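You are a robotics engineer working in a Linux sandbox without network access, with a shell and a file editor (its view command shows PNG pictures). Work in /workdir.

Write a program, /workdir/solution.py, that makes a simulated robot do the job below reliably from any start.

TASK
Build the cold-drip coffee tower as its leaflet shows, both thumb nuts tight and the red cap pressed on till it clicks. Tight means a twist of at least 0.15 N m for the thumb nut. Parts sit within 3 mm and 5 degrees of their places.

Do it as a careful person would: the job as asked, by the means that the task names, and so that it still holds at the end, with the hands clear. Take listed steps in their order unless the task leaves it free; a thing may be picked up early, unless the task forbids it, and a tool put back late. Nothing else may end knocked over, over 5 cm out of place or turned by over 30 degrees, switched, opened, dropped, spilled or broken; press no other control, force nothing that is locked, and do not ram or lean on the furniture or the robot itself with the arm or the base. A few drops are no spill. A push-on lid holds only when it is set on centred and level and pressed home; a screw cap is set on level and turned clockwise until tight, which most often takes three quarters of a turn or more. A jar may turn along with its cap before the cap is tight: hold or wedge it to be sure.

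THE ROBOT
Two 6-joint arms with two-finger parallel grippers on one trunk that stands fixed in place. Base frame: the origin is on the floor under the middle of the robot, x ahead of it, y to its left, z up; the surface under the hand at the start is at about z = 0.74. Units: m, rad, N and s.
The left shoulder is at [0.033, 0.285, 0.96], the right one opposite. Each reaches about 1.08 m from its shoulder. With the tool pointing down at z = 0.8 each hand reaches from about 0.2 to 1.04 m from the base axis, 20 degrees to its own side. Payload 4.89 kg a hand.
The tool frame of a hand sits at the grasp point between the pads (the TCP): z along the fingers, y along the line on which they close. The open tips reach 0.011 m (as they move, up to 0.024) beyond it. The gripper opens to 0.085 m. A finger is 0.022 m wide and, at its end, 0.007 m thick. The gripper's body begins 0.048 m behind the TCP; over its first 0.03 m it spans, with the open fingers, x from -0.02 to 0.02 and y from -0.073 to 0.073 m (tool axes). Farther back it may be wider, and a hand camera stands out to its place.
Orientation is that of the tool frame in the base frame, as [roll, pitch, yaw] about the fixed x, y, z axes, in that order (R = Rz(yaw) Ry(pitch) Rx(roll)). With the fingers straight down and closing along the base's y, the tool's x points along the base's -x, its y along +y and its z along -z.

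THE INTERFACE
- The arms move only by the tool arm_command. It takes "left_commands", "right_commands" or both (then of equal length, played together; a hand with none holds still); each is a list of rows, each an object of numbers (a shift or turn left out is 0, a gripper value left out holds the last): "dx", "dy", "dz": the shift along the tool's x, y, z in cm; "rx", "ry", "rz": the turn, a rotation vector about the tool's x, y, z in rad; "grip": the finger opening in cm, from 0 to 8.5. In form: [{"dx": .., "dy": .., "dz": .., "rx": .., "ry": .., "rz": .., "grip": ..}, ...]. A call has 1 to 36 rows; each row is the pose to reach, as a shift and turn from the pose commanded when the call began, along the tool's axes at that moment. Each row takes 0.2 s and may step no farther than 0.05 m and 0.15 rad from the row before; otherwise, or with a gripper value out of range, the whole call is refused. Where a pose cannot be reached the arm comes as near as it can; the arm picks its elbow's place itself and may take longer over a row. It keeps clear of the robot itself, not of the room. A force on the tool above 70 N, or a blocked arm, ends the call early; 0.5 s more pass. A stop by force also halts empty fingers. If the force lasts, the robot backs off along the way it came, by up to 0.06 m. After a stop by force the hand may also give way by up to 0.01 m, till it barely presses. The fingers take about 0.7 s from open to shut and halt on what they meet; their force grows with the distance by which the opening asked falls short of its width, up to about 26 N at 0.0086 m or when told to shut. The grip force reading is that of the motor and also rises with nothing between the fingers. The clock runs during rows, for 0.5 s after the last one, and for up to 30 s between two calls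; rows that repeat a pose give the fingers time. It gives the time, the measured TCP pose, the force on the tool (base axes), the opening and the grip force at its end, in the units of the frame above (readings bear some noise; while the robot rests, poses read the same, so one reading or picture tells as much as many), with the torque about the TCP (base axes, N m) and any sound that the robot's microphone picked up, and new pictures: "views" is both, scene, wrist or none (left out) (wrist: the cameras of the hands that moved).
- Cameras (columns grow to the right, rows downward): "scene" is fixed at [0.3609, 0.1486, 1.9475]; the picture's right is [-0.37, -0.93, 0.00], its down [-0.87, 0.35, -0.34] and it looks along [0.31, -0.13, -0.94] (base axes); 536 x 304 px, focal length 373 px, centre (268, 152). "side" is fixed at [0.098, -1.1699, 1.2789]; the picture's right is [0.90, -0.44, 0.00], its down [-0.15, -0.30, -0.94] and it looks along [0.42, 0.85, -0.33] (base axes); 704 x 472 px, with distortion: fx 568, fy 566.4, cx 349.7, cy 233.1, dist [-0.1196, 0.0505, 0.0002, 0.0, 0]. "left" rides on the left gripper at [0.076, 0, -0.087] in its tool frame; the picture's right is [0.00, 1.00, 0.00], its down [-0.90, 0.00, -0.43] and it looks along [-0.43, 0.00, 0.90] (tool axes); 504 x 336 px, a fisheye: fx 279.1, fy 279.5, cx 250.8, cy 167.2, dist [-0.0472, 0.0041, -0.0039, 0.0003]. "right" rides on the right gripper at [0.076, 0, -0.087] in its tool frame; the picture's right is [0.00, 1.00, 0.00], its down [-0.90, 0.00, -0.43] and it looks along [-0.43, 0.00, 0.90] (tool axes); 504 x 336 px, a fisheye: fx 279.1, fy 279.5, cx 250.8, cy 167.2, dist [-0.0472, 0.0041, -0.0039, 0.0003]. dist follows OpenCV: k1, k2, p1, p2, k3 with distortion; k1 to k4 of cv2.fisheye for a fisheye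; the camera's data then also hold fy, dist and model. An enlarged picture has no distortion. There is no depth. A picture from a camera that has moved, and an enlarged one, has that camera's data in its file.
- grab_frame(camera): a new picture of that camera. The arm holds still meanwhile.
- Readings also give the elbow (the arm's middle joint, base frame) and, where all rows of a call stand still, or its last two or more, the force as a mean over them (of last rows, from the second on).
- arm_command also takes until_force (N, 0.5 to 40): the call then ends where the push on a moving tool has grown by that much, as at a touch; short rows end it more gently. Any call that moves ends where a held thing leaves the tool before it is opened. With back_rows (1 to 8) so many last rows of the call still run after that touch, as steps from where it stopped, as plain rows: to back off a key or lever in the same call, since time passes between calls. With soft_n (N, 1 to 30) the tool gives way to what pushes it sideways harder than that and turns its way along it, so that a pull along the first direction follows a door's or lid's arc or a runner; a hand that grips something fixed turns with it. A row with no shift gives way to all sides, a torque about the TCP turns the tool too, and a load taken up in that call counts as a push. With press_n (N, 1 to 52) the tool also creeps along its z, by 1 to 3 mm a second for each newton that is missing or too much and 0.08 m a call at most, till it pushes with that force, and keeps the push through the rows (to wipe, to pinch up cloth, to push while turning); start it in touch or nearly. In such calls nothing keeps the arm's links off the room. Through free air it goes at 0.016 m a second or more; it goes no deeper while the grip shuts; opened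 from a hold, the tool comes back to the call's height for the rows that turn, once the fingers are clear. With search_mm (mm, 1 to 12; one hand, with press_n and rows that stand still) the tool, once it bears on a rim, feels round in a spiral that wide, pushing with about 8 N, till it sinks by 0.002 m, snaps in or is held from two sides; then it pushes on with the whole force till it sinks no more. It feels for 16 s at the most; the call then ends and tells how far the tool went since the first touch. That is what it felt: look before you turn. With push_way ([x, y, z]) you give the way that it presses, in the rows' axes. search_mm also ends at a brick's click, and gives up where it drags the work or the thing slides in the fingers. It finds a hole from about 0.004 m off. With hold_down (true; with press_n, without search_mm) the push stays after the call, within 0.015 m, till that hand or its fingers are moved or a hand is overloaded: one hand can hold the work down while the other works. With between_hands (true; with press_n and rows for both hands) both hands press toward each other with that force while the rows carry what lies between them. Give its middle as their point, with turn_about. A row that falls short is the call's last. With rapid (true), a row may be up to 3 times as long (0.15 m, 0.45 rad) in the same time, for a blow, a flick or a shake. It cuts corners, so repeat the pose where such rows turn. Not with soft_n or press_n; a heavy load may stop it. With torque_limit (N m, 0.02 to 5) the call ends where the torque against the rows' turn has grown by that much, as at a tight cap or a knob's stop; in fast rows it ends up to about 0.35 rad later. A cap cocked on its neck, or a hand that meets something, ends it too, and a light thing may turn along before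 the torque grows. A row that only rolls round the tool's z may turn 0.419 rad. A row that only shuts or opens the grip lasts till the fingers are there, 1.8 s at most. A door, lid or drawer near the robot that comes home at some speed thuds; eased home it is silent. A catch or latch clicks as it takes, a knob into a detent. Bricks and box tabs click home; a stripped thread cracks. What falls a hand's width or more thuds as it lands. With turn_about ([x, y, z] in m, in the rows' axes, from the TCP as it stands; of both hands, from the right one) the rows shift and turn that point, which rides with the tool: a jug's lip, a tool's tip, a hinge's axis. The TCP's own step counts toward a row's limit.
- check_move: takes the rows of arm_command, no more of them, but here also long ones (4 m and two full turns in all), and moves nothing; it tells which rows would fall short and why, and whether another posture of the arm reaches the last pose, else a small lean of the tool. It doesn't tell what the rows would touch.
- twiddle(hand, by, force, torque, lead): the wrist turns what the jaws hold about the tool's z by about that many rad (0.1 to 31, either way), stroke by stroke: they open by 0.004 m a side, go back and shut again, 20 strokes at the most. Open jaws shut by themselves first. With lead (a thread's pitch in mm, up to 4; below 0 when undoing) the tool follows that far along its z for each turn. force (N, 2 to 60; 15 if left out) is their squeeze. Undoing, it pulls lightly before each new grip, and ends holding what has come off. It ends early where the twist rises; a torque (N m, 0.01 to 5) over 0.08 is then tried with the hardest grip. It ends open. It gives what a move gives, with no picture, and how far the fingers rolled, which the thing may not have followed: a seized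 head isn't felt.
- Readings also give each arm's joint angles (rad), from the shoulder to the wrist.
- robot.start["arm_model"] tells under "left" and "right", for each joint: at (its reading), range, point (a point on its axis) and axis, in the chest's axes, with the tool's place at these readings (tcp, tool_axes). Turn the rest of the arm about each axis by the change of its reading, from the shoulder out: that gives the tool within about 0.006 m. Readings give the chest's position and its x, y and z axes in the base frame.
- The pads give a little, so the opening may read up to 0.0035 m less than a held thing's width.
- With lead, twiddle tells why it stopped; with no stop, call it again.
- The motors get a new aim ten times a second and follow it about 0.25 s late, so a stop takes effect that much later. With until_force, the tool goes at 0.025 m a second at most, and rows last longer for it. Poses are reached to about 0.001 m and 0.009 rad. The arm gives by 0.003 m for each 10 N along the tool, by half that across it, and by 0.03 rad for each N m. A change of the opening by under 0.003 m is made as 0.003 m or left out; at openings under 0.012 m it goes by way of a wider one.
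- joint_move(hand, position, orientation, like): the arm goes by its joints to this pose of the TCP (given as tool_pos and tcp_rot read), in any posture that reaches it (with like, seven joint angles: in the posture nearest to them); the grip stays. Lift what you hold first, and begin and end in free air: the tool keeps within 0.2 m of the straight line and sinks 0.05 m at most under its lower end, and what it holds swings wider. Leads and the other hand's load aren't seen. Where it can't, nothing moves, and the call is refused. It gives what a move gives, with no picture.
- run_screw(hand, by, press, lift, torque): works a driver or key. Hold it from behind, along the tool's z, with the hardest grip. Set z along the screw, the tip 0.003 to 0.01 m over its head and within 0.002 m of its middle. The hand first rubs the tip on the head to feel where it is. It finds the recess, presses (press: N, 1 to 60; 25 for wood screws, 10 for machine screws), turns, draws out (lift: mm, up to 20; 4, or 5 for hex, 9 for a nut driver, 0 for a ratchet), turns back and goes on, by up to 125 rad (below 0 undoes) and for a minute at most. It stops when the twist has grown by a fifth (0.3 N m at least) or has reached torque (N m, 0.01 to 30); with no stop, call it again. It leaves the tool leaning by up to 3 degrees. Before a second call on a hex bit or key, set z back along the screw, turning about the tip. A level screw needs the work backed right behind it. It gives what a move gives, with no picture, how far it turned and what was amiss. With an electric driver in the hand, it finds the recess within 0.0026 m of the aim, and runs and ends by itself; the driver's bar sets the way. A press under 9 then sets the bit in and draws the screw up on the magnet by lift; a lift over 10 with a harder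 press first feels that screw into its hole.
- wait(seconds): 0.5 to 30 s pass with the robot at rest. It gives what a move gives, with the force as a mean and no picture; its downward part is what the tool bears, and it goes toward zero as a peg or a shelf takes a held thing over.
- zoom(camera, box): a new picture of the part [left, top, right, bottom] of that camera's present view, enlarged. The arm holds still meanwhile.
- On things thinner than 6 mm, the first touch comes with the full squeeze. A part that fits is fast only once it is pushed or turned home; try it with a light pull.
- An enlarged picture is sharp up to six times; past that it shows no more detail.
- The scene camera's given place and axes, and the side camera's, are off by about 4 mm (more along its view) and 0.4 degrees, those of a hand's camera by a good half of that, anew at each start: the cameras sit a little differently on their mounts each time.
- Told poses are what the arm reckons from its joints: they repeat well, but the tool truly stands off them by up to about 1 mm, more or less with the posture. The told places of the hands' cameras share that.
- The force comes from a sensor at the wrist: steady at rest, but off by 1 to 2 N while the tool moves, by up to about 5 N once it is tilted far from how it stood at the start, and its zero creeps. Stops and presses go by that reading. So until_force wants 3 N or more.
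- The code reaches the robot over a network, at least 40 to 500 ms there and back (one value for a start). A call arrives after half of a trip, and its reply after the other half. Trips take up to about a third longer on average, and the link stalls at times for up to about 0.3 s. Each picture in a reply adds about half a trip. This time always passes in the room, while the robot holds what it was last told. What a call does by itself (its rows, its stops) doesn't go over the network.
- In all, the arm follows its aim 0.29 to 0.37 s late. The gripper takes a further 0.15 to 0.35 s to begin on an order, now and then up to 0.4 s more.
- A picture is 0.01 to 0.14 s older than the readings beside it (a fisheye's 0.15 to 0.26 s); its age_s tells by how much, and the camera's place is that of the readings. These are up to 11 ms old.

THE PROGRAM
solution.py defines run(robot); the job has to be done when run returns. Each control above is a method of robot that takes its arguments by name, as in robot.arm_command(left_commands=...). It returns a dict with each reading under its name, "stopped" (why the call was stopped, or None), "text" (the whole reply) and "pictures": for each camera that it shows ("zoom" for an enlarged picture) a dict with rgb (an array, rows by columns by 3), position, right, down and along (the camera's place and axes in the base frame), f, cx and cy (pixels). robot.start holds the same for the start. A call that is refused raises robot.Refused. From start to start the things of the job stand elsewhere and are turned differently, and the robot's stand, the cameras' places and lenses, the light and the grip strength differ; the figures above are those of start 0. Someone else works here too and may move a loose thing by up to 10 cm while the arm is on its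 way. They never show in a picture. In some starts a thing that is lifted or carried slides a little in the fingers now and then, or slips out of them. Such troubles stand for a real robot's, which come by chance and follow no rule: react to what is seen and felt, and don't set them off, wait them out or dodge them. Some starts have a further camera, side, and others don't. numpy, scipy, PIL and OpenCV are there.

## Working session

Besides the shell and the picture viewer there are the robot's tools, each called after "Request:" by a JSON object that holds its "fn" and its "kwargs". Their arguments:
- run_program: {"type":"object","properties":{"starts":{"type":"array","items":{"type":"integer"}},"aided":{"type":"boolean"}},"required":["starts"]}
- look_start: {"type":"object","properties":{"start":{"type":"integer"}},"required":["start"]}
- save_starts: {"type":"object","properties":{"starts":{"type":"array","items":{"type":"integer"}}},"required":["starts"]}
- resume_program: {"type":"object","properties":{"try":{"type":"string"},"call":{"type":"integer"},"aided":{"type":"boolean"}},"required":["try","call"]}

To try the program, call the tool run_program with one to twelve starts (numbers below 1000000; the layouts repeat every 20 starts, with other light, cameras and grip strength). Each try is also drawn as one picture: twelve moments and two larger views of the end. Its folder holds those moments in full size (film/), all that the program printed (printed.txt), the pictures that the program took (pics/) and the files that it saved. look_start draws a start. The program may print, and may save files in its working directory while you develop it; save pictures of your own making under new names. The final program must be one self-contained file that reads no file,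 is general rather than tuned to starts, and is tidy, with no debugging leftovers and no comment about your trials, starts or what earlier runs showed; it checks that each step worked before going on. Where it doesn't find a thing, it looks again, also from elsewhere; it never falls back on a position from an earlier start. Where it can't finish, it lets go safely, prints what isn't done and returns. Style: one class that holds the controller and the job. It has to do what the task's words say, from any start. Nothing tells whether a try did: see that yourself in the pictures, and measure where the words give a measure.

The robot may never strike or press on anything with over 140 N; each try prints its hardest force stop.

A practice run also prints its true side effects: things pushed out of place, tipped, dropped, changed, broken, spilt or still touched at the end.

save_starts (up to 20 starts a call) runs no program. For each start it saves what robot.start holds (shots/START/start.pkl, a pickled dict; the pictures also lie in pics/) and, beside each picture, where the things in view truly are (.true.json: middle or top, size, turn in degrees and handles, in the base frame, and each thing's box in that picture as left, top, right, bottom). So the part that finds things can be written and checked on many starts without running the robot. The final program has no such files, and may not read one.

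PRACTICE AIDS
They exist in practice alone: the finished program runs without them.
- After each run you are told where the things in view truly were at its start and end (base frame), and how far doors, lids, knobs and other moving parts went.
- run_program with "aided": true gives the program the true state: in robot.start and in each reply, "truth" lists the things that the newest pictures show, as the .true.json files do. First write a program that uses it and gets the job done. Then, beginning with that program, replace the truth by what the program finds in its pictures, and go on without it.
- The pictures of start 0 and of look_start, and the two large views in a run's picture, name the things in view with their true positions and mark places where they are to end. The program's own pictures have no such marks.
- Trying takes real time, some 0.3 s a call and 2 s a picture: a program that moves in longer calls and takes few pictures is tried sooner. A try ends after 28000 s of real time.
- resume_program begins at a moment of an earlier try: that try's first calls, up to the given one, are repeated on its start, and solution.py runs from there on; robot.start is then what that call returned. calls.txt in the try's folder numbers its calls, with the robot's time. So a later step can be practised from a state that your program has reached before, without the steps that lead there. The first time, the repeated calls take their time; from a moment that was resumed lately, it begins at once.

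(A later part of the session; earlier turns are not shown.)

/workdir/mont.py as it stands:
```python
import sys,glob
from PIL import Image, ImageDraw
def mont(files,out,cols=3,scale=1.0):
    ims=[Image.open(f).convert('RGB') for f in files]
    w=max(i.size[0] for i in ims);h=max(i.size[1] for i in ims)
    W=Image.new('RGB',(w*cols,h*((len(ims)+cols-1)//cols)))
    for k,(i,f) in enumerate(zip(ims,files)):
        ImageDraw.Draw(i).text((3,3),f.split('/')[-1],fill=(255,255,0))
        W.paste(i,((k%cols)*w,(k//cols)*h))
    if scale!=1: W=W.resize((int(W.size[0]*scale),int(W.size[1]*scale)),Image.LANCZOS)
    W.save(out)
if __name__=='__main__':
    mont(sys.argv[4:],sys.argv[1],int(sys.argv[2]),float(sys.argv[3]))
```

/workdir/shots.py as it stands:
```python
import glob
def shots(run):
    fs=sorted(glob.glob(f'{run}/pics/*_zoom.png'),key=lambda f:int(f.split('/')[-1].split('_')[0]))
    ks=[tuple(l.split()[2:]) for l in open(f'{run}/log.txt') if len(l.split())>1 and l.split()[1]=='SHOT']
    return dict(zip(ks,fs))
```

Request:
{"fn": "run_program", "kwargs": {"starts": [0,1,4,5,6,8,10,13,15,18], "aided": true}}

```text
start 0: the program ran to its end; ended at 85 s after 48 calls; force stops 0; side effects: none; picture: runs/010_start0/film.png
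truly, at the start (base frame, m): drip tower base middle [0.616, 0.105, 0.763], turned -84.0 degrees; small carafe middle [0.784, 0.509, 0.784], turned 71.0 degrees; drip collar middle [0.56, 0.345, 0.753], turned -90.0 degrees; lower post middle [0.79, -0.13, 0.815], turned -90.0 degrees; upper post middle [0.79, -0.25, 0.805], turned -90.0 degrees; lower post middle [0.79, -0.19, 0.815], turned -90.0 degrees; upper post middle [0.79, -0.31, 0.805], turned -90.0 degrees; dark shelf middle [0.71, -0.215, 0.758], turned -90.0 degrees; pale shelf middle [0.568, -0.358, 0.756], turned 9.0 degrees; amber grounds glass middle [0.778, 0.385, 0.788], turned -90.0 degrees; stone filter middle [0.675, 0.487, 0.773], turned -90.0 degrees; drip spreader middle [0.574, 0.518, 0.755], turned -88.0 degrees; blue water glass middle [0.66, 0.568, 0.791], turned -95.0 degrees; drip valve middle [0.725, 0.32, 0.809], turned -90.0 degrees; tank lid middle [0.571, 0.438, 0.753], turned -88.0 degrees; thumb nut middle [0.546, -0.108, 0.752], turned 104.0 degrees
truly, at the end (base frame, m): drip tower base middle [0.616, 0.105, 0.763], turned -84.0 degrees; small carafe middle [0.784, 0.509, 0.784], turned 71.0 degrees; drip collar middle [0.56, 0.345, 0.753], turned -90.0 degrees; lower post middle [0.79, -0.13, 0.815], turned -90.0 degrees; upper post middle [0.79, -0.25, 0.805], turned -90.0 degrees; lower post middle [0.79, -0.19, 0.815], turned -90.0 degrees; upper post middle [0.79, -0.31, 0.805], turned -90.0 degrees; dark shelf middle [0.71, -0.215, 0.758], turned -90.0 degrees; pale shelf middle [0.568, -0.358, 0.756], turned 9.0 degrees; amber grounds glass middle [0.778, 0.385, 0.788], turned -90.0 degrees; stone filter middle [0.675, 0.487, 0.773], turned -90.0 degrees;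 drip spreader middle [0.574, 0.518, 0.755], turned -88.0 degrees; blue water glass middle [0.66, 0.568, 0.791], turned -95.0 degrees; drip valve middle [0.725, 0.32, 0.809], turned -90.0 degrees; tank lid middle [0.571, 0.438, 0.753], turned -88.0 degrees; thumb nut middle [0.546, -0.108, 0.752], turned 104.0 degrees
82

start 1: the program ran to its end; ended at 81 s after 47 calls; force stops 0; side effects: none; picture: runs/010_start1/film.png
truly, at the start (base frame, m): drip tower base middle [0.663, -0.007, 0.763], turned -106.0 degrees; small carafe middle [0.775, 0.387, 0.784], turned -90.0 degrees; drip collar middle [0.56, 0.245, 0.753], turned -90.0 degrees; lower post middle [0.792, -0.238, 0.815], turned -91.0 degrees; upper post middle [0.79, -0.358, 0.805], turned -91.0 degrees; lower post middle [0.791, -0.298, 0.815], turned -91.0 degrees; upper post middle [0.789, -0.418, 0.805], turned -91.0 degrees; dark shelf middle [0.715, -0.423, 0.759], turned 85.0 degrees; pale shelf middle [0.618, -0.32, 0.758], turned -91.0 degrees; amber grounds glass middle [0.778, 0.285, 0.788], turned -90.0 degrees; stone filter middle [0.672, 0.363, 0.773], turned 44.0 degrees; drip spreader middle [0.585, 0.357, 0.754], turned 51.0 degrees; blue water glass middle [0.647, 0.252, 0.795], turned -127.0 degrees; drip valve middle [0.725, 0.22, 0.809], turned -90.0 degrees; tank lid middle [0.606, 0.472, 0.752], turned 142.0 degrees; thumb nut middle [0.556, -0.207, 0.752], turned 27.0 degrees
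truly, at the end (base frame, m): drip tower base middle [0.663, -0.007, 0.763], turned -106.0 degrees; small carafe middle [0.775, 0.387, 0.784], turned -90.0 degrees; drip collar middle [0.56, 0.245, 0.753], turned -90.0 degrees; lower post middle [0.792, -0.238, 0.815], turned -91.0 degrees; upper post middle [0.79, -0.358, 0.805], turned -91.0 degrees; lower post middle [0.791, -0.298, 0.815], turned -91.0 degrees; upper post middle [0.789, -0.418, 0.805], turned -91.0 degrees; dark shelf middle [0.715, -0.423, 0.759], turned 85.0 degrees; pale shelf middle [0.618, -0.32, 0.758], turned -91.0 degrees; amber grounds glass middle [0.778, 0.285, 0.788], turned -90.0 degrees; stone filter middle [0.672, 0.363, 0.773], turned 44.0 degrees; drip spreader middle [0.585, 0.357, 0.754], turned 51.0 degrees; blue water glass middle [0.647, 0.252, 0.795], turned -127.0 degrees; drip valve middle [0.725, 0.22, 0.809], turned -90.0 degrees; tank lid middle [0.606, 0.472, 0.752], turned 142.0 degrees; thumb nut middle [0.556, -0.207, 0.752], turned 27.0 degrees
79

start 4: the program crashed; ended at 82 s after 44 calls; force stops 0; side effects: none; picture: runs/010_start4/film.png
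truly, at the start (base frame, m): drip tower base middle [0.803, 0.131, 0.763], turned -111.0 degrees; small carafe middle [0.875, 0.487, 0.784], turned -90.0 degrees; drip collar middle [0.66, 0.345, 0.753], turned -90.0 degrees; lower post middle [0.89, -0.13, 0.815], turned -90.0 degrees; upper post middle [0.89, -0.25, 0.805], turned -90.0 degrees; lower post middle [0.89, -0.19, 0.815], turned -90.0 degrees; upper post middle [0.89, -0.31, 0.805], turned -90.0 degrees; dark shelf middle [0.81, -0.356, 0.758], turned -103.0 degrees; pale shelf middle [0.718, -0.215, 0.758], turned -90.0 degrees; amber grounds glass middle [0.878, 0.385, 0.788], turned -90.0 degrees; stone filter middle [0.775, 0.487, 0.773], turned -90.0 degrees; drip spreader middle [0.675, 0.487, 0.754], turned -90.0 degrees; blue water glass middle [0.705, 0.568, 0.791], turned -159.0 degrees; drip valve middle [0.825, 0.32, 0.809], turned -90.0 degrees; tank lid middle [0.734, 0.362, 0.753], turned -101.0 degrees; thumb nut middle [0.835, -0.14, 0.752], turned -162.0 degrees
truly, at the end (base frame, m): drip tower base middle [0.803, 0.131, 0.763], turned -111.0 degrees; small carafe middle [0.875, 0.487, 0.784], turned -90.0 degrees; drip collar middle [0.66, 0.345, 0.753], turned -90.0 degrees; lower post middle [0.89, -0.13, 0.815], turned -90.0 degrees; upper post middle [0.89, -0.25, 0.805], turned -90.0 degrees; lower post middle [0.89, -0.19, 0.815], turned -90.0 degrees; upper post middle [0.89, -0.31, 0.805], turned -90.0 degrees; dark shelf middle [0.81, -0.356, 0.758], turned -103.0 degrees; pale shelf middle [0.718, -0.215, 0.758], turned -90.0 degrees; amber grounds glass middle [0.878, 0.385, 0.788], turned -90.0 degrees; stone filter middle [0.775, 0.487, 0.773], turned -90.0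 degrees; drip spreader middle [0.675, 0.487, 0.754], turned -90.0 degrees; blue water glass middle [0.705, 0.568, 0.791], turned -159.0 degrees; drip valve middle [0.825, 0.32, 0.809], turned -90.0 degrees; tank lid middle [0.734, 0.362, 0.753], turned -101.0 degrees; thumb nut middle [0.835, -0.14, 0.752], turned -162.0 degrees
Traceback (most recent call last):
  File "solution.py", line 323, in run
    go(h,P); b.look(h,carried(BP,surface(SHAPES['base'],20))); print(0,'SHOT',h,'cal',i,file=f)
    ~~^^^^^
  File "solution.py", line 310, in go
    s=b.glide(h,b.line(h,P),g); print('go',h,s,np.round(difference(b.tool(h),P),4),np.round(arm_state(h,b.tool(h)),3),b.readings[h+'_joint angles'][-1],file=f)
  File "solution.py", line 275, in glide
    return self.follow(hand, [nudged(poses[int(m)], steps[int(m)] * (m % 1)) for m in marks], opening)
           ~~~~~~~~~~~^^^^^^^^^^^^^^^^^^^^^^^^^^^^^^^^^^^^^^^^^^^^^^^^^^^^^^^^^^^^^^^^^^^^^^^^^^^^^^^^
  File "solution.py", line 245, in follow
    stopped = self.call('arm_command', **{hand + '_commands': rows}, **options)['stopped']
              ~~~~~~~~~^^^^^^^^^^^^^^^^^^^^^^^^^^^^^^^^^^^^^^^^^^^^^^^^^^^^^^^^
  File "solution.py", line 224, in call
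    reply = getattr(self.robot, control)(**arguments)
Refused: row 1 steps farther than a row can; nothing moved

start 5: the program crashed; ended at 57 s after 38 calls; force stops 0; side effects: none; picture: runs/010_start5/film.png
truly, at the start (base frame, m): drip tower base middle [0.815, 0.19, 0.763], turned -55.0 degrees; small carafe middle [0.872, 0.545, 0.784], turned -88.0 degrees; drip collar middle [0.66, 0.397, 0.753], turned -88.0 degrees; lower post middle [0.89, -0.08, 0.815], turned -90.0 degrees; upper post middle [0.89, -0.2, 0.805], turned -90.0 degrees; lower post middle [0.89, -0.14, 0.815], turned -90.0 degrees; upper post middle [0.89, -0.26, 0.805], turned -90.0 degrees; dark shelf middle [0.827, -0.201, 0.758], turned -84.0 degrees; pale shelf middle [0.718, -0.165, 0.758], turned -90.0 degrees; amber grounds glass middle [0.843, 0.621, 0.784], turned -97.0 degrees; stone filter middle [0.751, 0.551, 0.773], turned 28.0 degrees; drip spreader middle [0.672, 0.54, 0.754], turned -88.0 degrees; blue water glass middle [0.757, 0.411, 0.795], turned -86.0 degrees; drip valve middle [0.826, 0.377, 0.809], turned -88.0 degrees; tank lid middle [0.684, 0.468, 0.753], turned -88.0 degrees; thumb nut middle [0.648, -0.085, 0.752], turned -90.0 degrees
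truly, at the end (base frame, m): drip tower base middle [0.815, 0.19, 0.763], turned -55.0 degrees; small carafe middle [0.872, 0.545, 0.784], turned -88.0 degrees; drip collar middle [0.66, 0.397, 0.753], turned -88.0 degrees; lower post middle [0.89, -0.08, 0.815], turned -90.0 degrees; upper post middle [0.89, -0.2, 0.805], turned -90.0 degrees; lower post middle [0.89, -0.14, 0.815], turned -90.0 degrees; upper post middle [0.89, -0.26, 0.805], turned -90.0 degrees; dark shelf middle [0.827, -0.201, 0.758], turned -84.0 degrees; pale shelf middle [0.718, -0.165, 0.758], turned -90.0 degrees; amber grounds glass middle [0.843, 0.621, 0.784], turned -97.0 degrees; stone filter middle [0.751, 0.551, 0.773], turned 28.0 degrees; drip spreader middle [0.672, 0.54, 0.754], turned -88.0 degrees; blue water glass middle [0.757, 0.411, 0.795], turned -86.0 degrees; drip valve middle [0.826, 0.377, 0.809], turned -88.0 degrees; tank lid middle [0.684, 0.468, 0.753], turned -88.0 degrees; thumb nut middle [0.648, -0.085, 0.752], turned -90.0 degrees
Traceback (most recent call last):
  File "solution.py", line 323, in run
    go(h,P); b.look(h,carried(BP,surface(SHAPES['base'],20))); print(0,'SHOT',h,'cal',i,file=f)
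    ~~^^^^^
  File "solution.py", line 310, in go
    s=b.glide(h,b.line(h,P),g); print('go',h,s,np.round(difference(b.tool(h),P),4),np.round(arm_state(h,b.tool(h)),3),b.readings[h+'_joint angles'][-1],file=f)
  File "solution.py", line 275, in glide
    return self.follow(hand, [nudged(poses[int(m)], steps[int(m)] * (m % 1)) for m in marks], opening)
           ~~~~~~~~~~~^^^^^^^^^^^^^^^^^^^^^^^^^^^^^^^^^^^^^^^^^^^^^^^^^^^^^^^^^^^^^^^^^^^^^^^^^^^^^^^^
  File "solution.py", line 245, in follow
    stopped = self.call('arm_command', **{hand + '_commands': rows}, **options)['stopped']
              ~~~~~~~~~^^^^^^^^^^^^^^^^^^^^^^^^^^^^^^^^^^^^^^^^^^^^^^^^^^^^^^^^
  File "solution.py", line 224, in call
    reply = getattr(self.robot, control)(**arguments)
Refused: row 1 steps farther than a row can; nothing moved

start 6: the program ran to its end; ended at 78 s after 47 calls; force stops 0; side effects: none; picture: runs/010_start6/film.png
truly, at the start (base frame, m): drip tower base middle [0.737, 0.075, 0.763], turned -87.0 degrees; small carafe middle [0.816, 0.492, 0.784], turned 15.0 degrees; drip collar middle [0.605, 0.321, 0.753], turned -86.0 degrees; lower post middle [0.84, -0.18, 0.815], turned -90.0 degrees; upper post middle [0.84, -0.3, 0.805], turned -90.0 degrees; lower post middle [0.84, -0.24, 0.815], turned -90.0 degrees; upper post middle [0.84, -0.36, 0.805], turned -90.0 degrees; dark shelf middle [0.621, -0.231, 0.759], turned 176.0 degrees; pale shelf middle [0.876, -0.423, 0.753], turned 2.0 degrees; amber grounds glass middle [0.82, 0.376, 0.788], turned -86.0 degrees; stone filter middle [0.737, 0.457, 0.773], turned -101.0 degrees; drip spreader middle [0.599, 0.491, 0.754], turned -63.0 degrees; blue water glass middle [0.721,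 0.381, 0.795], turned -86.0 degrees; drip valve middle [0.772, 0.308, 0.809], turned -86.0 degrees; tank lid middle [0.625, 0.393, 0.753], turned -86.0 degrees; thumb nut middle [0.574, -0.153, 0.752], turned -125.0 degrees
truly, at the end (base frame, m): drip tower base middle [0.737, 0.075, 0.763], turned -87.0 degrees; small carafe middle [0.816, 0.492, 0.784], turned 15.0 degrees; drip collar middle [0.605, 0.321, 0.753], turned -86.0 degrees; lower post middle [0.84, -0.18, 0.815], turned -90.0 degrees; upper post middle [0.84, -0.3, 0.805], turned -90.0 degrees; lower post middle [0.84, -0.24, 0.815], turned -90.0 degrees; upper post middle [0.84, -0.36, 0.805], turned -90.0 degrees; dark shelf middle [0.621, -0.231, 0.759], turned 176.0 degrees; pale shelf middle [0.876, -0.423, 0.753], turned 2.0 degrees; amber grounds glass middle [0.82, 0.376, 0.788], turned -86.0 degrees; stone filter middle [0.737, 0.457, 0.773], turned -101.0 degrees; drip spreader middle [0.599, 0.491, 0.754], turned -63.0 degrees; blue water glass middle [0.721, 0.381, 0.795], turned -86.0 degrees; drip valve middle [0.772, 0.308, 0.809], turned -86.0 degrees; tank lid middle [0.625, 0.393, 0.753], turned -86.0 degrees; thumb nut middle [0.574, -0.153, 0.752], turned -125.0 degrees
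79

start 8: the program ran to its end; ended at 96 s after 48 calls; force stops 0; side effects: none; picture: runs/010_start8/film.png
truly, at the start (base frame, m): drip tower base middle [0.665, 0.098, 0.763], turned -56.0 degrees; small carafe middle [0.786, 0.446, 0.784], turned -176.0 degrees; drip collar middle [0.56, 0.345, 0.753], turned -90.0 degrees; lower post middle [0.79, -0.13, 0.815], turned -90.0 degrees; upper post middle [0.79, -0.25, 0.805], turned -90.0 degrees; lower post middle [0.79, -0.19, 0.815], turned -90.0 degrees; upper post middle [0.79, -0.31, 0.805], turned -90.0 degrees; dark shelf middle [0.71, -0.215, 0.758], turned -90.0 degrees; pale shelf middle [0.637, -0.21, 0.758], turned 88.0 degrees; amber grounds glass middle [0.811, 0.35, 0.788], turned -165.0 degrees; stone filter middle [0.675, 0.487, 0.773], turned -90.0 degrees; drip spreader middle [0.575, 0.573, 0.753], turned 3.0 degrees; blue water glass middle [0.658, 0.574, 0.791], turned -66.0 degrees; drip valve middle [0.725, 0.32, 0.809], turned -90.0 degrees; tank lid middle [0.553, 0.467, 0.753], turned 21.0 degrees; thumb nut middle [0.548, -0.135, 0.752], turned -90.0 degrees
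truly, at the end (base frame, m): drip tower base middle [0.665, 0.098, 0.763], turned -56.0 degrees; small carafe middle [0.786, 0.446, 0.784], turned -176.0 degrees; drip collar middle [0.56, 0.345, 0.753], turned -90.0 degrees; lower post middle [0.79, -0.13, 0.815], turned -90.0 degrees; upper post middle [0.79, -0.25, 0.805], turned -90.0 degrees; lower post middle [0.79, -0.19, 0.815], turned -90.0 degrees; upper post middle [0.79, -0.31, 0.805], turned -90.0 degrees; dark shelf middle [0.71, -0.215, 0.758], turned -90.0 degrees; pale shelf middle [0.637, -0.21, 0.758], turned 88.0 degrees; amber grounds glass middle [0.811, 0.35, 0.788], turned -165.0 degrees; stone filter middle [0.675, 0.487, 0.773], turned -90.0 degrees; drip spreader middle [0.575, 0.573, 0.753], turned 3.0 degrees; blue water glass middle [0.658, 0.574, 0.791], turned -66.0 degrees; drip valve middle [0.725, 0.32, 0.809], turned -90.0 degrees; tank lid middle [0.553, 0.467, 0.753], turned 21.0 degrees; thumb nut middle [0.548, -0.135, 0.752], turned -90.0 degrees
87

start 10: the program ran to its end; ended at 78 s after 47 calls; force stops 0; side effects: none; picture: runs/010_start10/film.png
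truly, at the start (base frame, m): drip tower base middle [0.699, 0.023, 0.763], turned -101.0 degrees; small carafe middle [0.875, 0.437, 0.784], turned -90.0 degrees; drip collar middle [0.66, 0.295, 0.753], turned -90.0 degrees; lower post middle [0.89, -0.18, 0.815], turned -90.0 degrees; upper post middle [0.89, -0.3, 0.805], turned -90.0 degrees; lower post middle [0.89, -0.24, 0.815], turned -90.0 degrees; upper post middle [0.89, -0.36, 0.805], turned -90.0 degrees; dark shelf middle [0.81, -0.265, 0.758], turned -90.0 degrees; pale shelf middle [0.718, -0.265, 0.758], turned -90.0 degrees; amber grounds glass middle [0.878, 0.335, 0.788], turned -90.0 degrees; stone filter middle [0.684, 0.524, 0.769], turned -150.0 degrees; drip spreader middle [0.787, 0.522, 0.753], turned -57.0 degrees; blue water glass middle [0.794, 0.394, 0.795], turned 1.0 degrees; drip valve middle [0.825, 0.27, 0.809], turned -90.0 degrees; tank lid middle [0.682, 0.427, 0.753], turned -6.0 degrees; thumb nut middle [0.648, -0.185, 0.752], turned -90.0 degrees
truly, at the end (base frame, m): drip tower base middle [0.699, 0.023, 0.763], turned -101.0 degrees; small carafe middle [0.875, 0.437, 0.784], turned -90.0 degrees; drip collar middle [0.66, 0.295, 0.753], turned -90.0 degrees; lower post middle [0.89, -0.18, 0.815], turned -90.0 degrees; upper post middle [0.89, -0.3, 0.805], turned -90.0 degrees; lower post middle [0.89, -0.24, 0.815], turned -90.0 degrees; upper post middle [0.89, -0.36, 0.805], turned -90.0 degrees; dark shelf middle [0.81, -0.265, 0.758], turned -90.0 degrees; pale shelf middle [0.718, -0.265, 0.758], turned -90.0 degrees; amber grounds glass middle [0.878, 0.335, 0.788], turned -90.0 degrees; stone filter middle [0.684, 0.524, 0.769], turned -150.0 degrees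; drip spreader middle [0.787, 0.522, 0.753], turned -57.0 degrees; blue water glass middle [0.794, 0.394, 0.795], turned 1.0 degrees; drip valve middle [0.825, 0.27, 0.809], turned -90.0 degrees; tank lid middle [0.682, 0.427, 0.753], turned -6.0 degrees; thumb nut middle [0.648, -0.185, 0.752], turned -90.0 degrees
74

start 13: the program ran to its end; ended at 87 s after 48 calls; force stops 0; side effects: none; picture: runs/010_start13/film.png
truly, at the start (base frame, m): drip tower base middle [0.572, 0.112, 0.763], turned -54.0 degrees; small carafe middle [0.76, 0.522, 0.784], turned -126.0 degrees; drip collar middle [0.532, 0.369, 0.753], turned -91.0 degrees; lower post middle [0.74, -0.13, 0.815], turned -90.0 degrees; upper post middle [0.74, -0.25, 0.805], turned -90.0 degrees; lower post middle [0.74, -0.19, 0.815], turned -90.0 degrees; upper post middle [0.74, -0.31, 0.805], turned -90.0 degrees; dark shelf middle [0.66, -0.215, 0.758], turned -90.0 degrees; pale shelf middle [0.568, -0.215, 0.758], turned -90.0 degrees; amber grounds glass middle [0.751, 0.406, 0.788], turned -91.0 degrees; stone filter middle [0.663, 0.539, 0.773], turned 93.0 degrees; drip spreader middle [0.55, 0.511, 0.754], turned -91.0 degrees; blue water glass middle [0.653, 0.419, 0.795], turned -91.0 degrees; drip valve middle [0.697, 0.341, 0.809], turned -91.0 degrees; tank lid middle [0.559, 0.439, 0.753], turned -91.0 degrees; thumb nut middle [0.497, -0.099, 0.752], turned -55.0 degrees
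truly, at the end (base frame, m): drip tower base middle [0.572, 0.112, 0.763], turned -54.0 degrees; small carafe middle [0.76, 0.522, 0.784], turned -126.0 degrees; drip collar middle [0.532, 0.369, 0.753], turned -91.0 degrees; lower post middle [0.74, -0.13, 0.815], turned -90.0 degrees; upper post middle [0.74, -0.25, 0.805], turned -90.0 degrees; lower post middle [0.74, -0.19, 0.815], turned -90.0 degrees; upper post middle [0.74, -0.31, 0.805], turned -90.0 degrees; dark shelf middle [0.66, -0.215, 0.758], turned -90.0 degrees; pale shelf middle [0.568, -0.215, 0.758], turned -90.0 degrees; amber grounds glass middle [0.751, 0.406, 0.788], turned -91.0 degrees; stone filter middle [0.663, 0.539, 0.773], turned 93.0 degrees; drip spreader middle [0.55, 0.511, 0.754], turned -91.0 degrees; blue water glass middle [0.653, 0.419, 0.795], turned -91.0 degrees; drip valve middle [0.697, 0.341, 0.809], turned -91.0 degrees; tank lid middle [0.559, 0.439, 0.753], turned -91.0 degrees; thumb nut middle [0.497, -0.099, 0.752], turned -55.0 degrees
80

start 15: the program ran to its end; ended at 97 s after 47 calls; force stops 0; side effects: none; picture: runs/010_start15/film.png
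truly, at the start (base frame, m): drip tower base middle [0.839, 0.024, 0.763], turned -54.0 degrees; small carafe middle [0.94, 0.47, 0.784], turned 95.0 degrees; drip collar middle [0.731, 0.304, 0.753], turned -90.0 degrees; lower post middle [0.94, -0.18, 0.815], turned -90.0 degrees; upper post middle [0.94, -0.3, 0.805], turned -90.0 degrees; lower post middle [0.94, -0.24, 0.815], turned -90.0 degrees; upper post middle [0.94, -0.36, 0.805], turned -90.0 degrees; dark shelf middle [0.86, -0.265, 0.758], turned -90.0 degrees; pale shelf middle [0.726, -0.414, 0.757], turned 73.0 degrees; amber grounds glass middle [0.949, 0.345, 0.788], turned -90.0 degrees; stone filter middle [0.822, 0.432, 0.773], turned 4.0 degrees; drip spreader middle [0.705, 0.467, 0.755], turned -145.0 degrees; blue water glass middle [0.851, 0.357, 0.795], turned -90.0 degrees; drip valve middle [0.896, 0.28, 0.809], turned -90.0 degrees; tank lid middle [0.756, 0.374, 0.753], turned -90.0 degrees; thumb nut middle [0.68, -0.156, 0.752], turned 44.0 degrees
truly, at the end (base frame, m): drip tower base middle [0.839, 0.024, 0.763], turned -54.0 degrees; small carafe middle [0.94, 0.47, 0.784], turned 95.0 degrees; drip collar middle [0.731, 0.304, 0.753], turned -90.0 degrees; lower post middle [0.94, -0.18, 0.815], turned -90.0 degrees; upper post middle [0.94, -0.3, 0.805], turned -90.0 degrees; lower post middle [0.94, -0.24, 0.815], turned -90.0 degrees; upper post middle [0.94, -0.36, 0.805], turned -90.0 degrees; dark shelf middle [0.86, -0.265, 0.758], turned -90.0 degrees; pale shelf middle [0.726, -0.414, 0.757], turned 73.0 degrees; amber grounds glass middle [0.949, 0.345, 0.788], turned -90.0 degrees; stone filter middle [0.822, 0.432, 0.773], turned 4.0 degrees; drip spreader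 middle [0.705, 0.467, 0.755], turned -145.0 degrees; blue water glass middle [0.851, 0.357, 0.795], turned -90.0 degrees; drip valve middle [0.896, 0.28, 0.809], turned -90.0 degrees; tank lid middle [0.756, 0.374, 0.753], turned -90.0 degrees; thumb nut middle [0.68, -0.156, 0.752], turned 44.0 degrees
85

start 18: the program ran to its end; ended at 90 s after 48 calls; force stops 0; side effects: none; picture: runs/010_start18/film.png
truly, at the start (base frame, m): drip tower base middle [0.63, 0.118, 0.763], turned -76.0 degrees; small carafe middle [0.775, 0.537, 0.784], turned -90.0 degrees; drip collar middle [0.56, 0.395, 0.753], turned -90.0 degrees; lower post middle [0.786, -0.081, 0.815], turned -90.0 degrees; upper post middle [0.786, -0.201, 0.805], turned -90.0 degrees; lower post middle [0.786, -0.141, 0.815], turned -90.0 degrees; upper post middle [0.786, -0.261, 0.805], turned -90.0 degrees; dark shelf middle [0.706, -0.166, 0.758], turned -90.0 degrees; pale shelf middle [0.559, -0.203, 0.759], turned 168.0 degrees; amber grounds glass middle [0.814, 0.412, 0.788], turned -133.0 degrees; stone filter middle [0.699, 0.537, 0.773], turned 107.0 degrees; drip spreader middle [0.575, 0.537, 0.754], turned -90.0 degrees; blue water glass middle [0.623, 0.617, 0.791], turned 68.0 degrees; drip valve middle [0.725, 0.37, 0.809], turned -90.0 degrees; tank lid middle [0.585, 0.465, 0.753], turned -90.0 degrees; thumb nut middle [0.551, -0.075, 0.752], turned 20.0 degrees
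truly, at the end (base frame, m): drip tower base middle [0.63, 0.118, 0.763], turned -76.0 degrees; small carafe middle [0.775, 0.537, 0.784], turned -90.0 degrees; drip collar middle [0.56, 0.395, 0.753], turned -90.0 degrees; lower post middle [0.786, -0.081, 0.815], turned -90.0 degrees; upper post middle [0.786, -0.201, 0.805], turned -90.0 degrees; lower post middle [0.786, -0.141, 0.815], turned -90.0 degrees; upper post middle [0.786, -0.261, 0.805], turned -90.0 degrees; dark shelf middle [0.706, -0.166, 0.758], turned -90.0 degrees; pale shelf middle [0.559, -0.203, 0.759], turned 168.0 degrees; amber grounds glass middle [0.814, 0.412, 0.788], turned -133.0 degrees; stone filter middle [0.699, 0.537, 0.773], turned 107.0 degrees; drip spreader middle [0.575, 0.537, 0.754], turned -90.0 degrees; blue water glass middle [0.623, 0.617, 0.791], turned 68.0 degrees; drip valve middle [0.725, 0.37, 0.809], turned -90.0 degrees; tank lid middle [0.585, 0.465, 0.753], turned -90.0 degrees; thumb nut middle [0.551, -0.075, 0.752], turned 20.0 degrees
85
```

```bash
cd /workdir; grep '^go' runs/010_start4/log.txt | tail -8; tail -4 runs/010_start4/calls.txt | cut -c1-400;  grep '^go' runs/010_start0/log.txt; python -c "
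from shots import shots
from mont import mont
S=shots('runs/010_start15')
mont([S[k] for k in S if k[1]=='survey'],'pics/a.png',6,0.5)
mont([S[k] for k in S if k[1]=='cal'],'pics/b.png',4,0.7)"
```

```text
go left None [ 0.0013 -0.0008  0.002   0.0016  0.002   0.0016] [0.348 0.42 ] -0.421
go right None [-0.0003  0.0006  0.0002  0.002   0.0036  0.0002] [0.211 1.379] 1.379
go right None [ 0.0004 -0.0007 -0.0001  0.     -0.0036  0.0022] [0.11  1.619] 1.62
go right None [ 0.0005  0.0005  0.0002  0.     -0.0056  0.0002] [0.145 1.863] 1.862
go right None [ 0.0001 -0.0007 -0.0003 -0.      0.0016  0.0022] [0.    1.999] 2.0
go right None [ 0.0003  0.0002 -0.0001 -0.0001  0.0061 -0.0038] [ 0.05  -0.155] -0.154
go right None [ 0.     -0.0003 -0.0003 -0.0007 -0.0017 -0.0047] [ 0.023 -0.146] -0.145
go right None [ 0.     -0.0004  0.0008  0.0036  0.0002  0.0021] [0.023 1.946] 1.946
40 72.9 s zoom
41 77.8 s arm_command
42 78.2 s zoom
43 81.6 s arm_command
go left None [ 0.0001 -0.0001 -0.0003 -0.0016 -0.      0.0006] [0.351 0.426] -0.428
go right None [-0.0003 -0.0004  0.0001 -0.0004 -0.002  -0.0006] [ 0.351 -0.427] -0.429
go left None [ 0.0001  0.     -0.0003 -0.002   0.0016 -0.0012] [ 0.2   -1.136] 1.134
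go left None [ 0.     -0.0003  0.0004 -0.002   0.0016 -0.0032] [ 0.126 -1.403] 1.403
go left None [ 0.0008  0.0001 -0.0006  0.003  -0.0036  0.0038] [ 0.193 -1.635] 1.635
go left None [-0.0009 -0.0003  0.      0.003  -0.0016  0.0038] [ 0.067 -1.83 ] 1.829
go left None [ 0.0007  0.0007  0.0001 -0.0063  0.0002 -0.0041] [0.222 0.219] -0.22
go left None [-0.0003  0.0003 -0.0002  0.0041 -0.     -0.0051] [0.268 0.215] -0.215
go left None [-0.0002  0.0002 -0.0001 -0.0014 -0.0008  0.0049] [0.268 2.307] -2.307
go left None [ 0.      0.0003  0.0001 -0.      0.0004  0.0001] [ 0.268 -1.888] 1.888
go left None [ 0.0015 -0.0002  0.002  -0.0006  0.004   0.0006] [0.347 0.423] -0.422
go right None [ 0.0005  0.0009 -0.0001  0.      0.0046 -0.0018] [0.21  1.383] 1.384
go right None [-0.0009 -0.      0.      0.002  -0.0036  0.0062] [0.111 1.615] 1.614
go right None [ 0.0002 -0.      0.0001  0.002  -0.0056 -0.0018] [0.146 1.864] 1.866
go right None [-0.0009  0.     -0.0025 -0.001   0.0036 -0.0018] [1.000e-03 2.005e+00] 2.005
go right None [-0.0002  0.0003 -0.0003  0.0048  0.0045 -0.0061] [ 0.106 -0.172] -0.173
go right None [ 0.0002 -0.0004  0.0001  0.0002 -0.0025  0.0049] [ 0.145 -0.181] -0.182
go right None [-0.0002 -0.0001 -0.0004 -0.0023  0.0011 -0.0043] [0.144 1.929] 1.927
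go right None [ 0.0001  0.0005  0.0001 -0.002   0.0058 -0.0031] [ 0.142 -2.273] -2.274
go right None [ 0.0004  0.     -0.0002 -0.0016 -0.002   0.0016] [ 0.351 -0.427] -0.426
```

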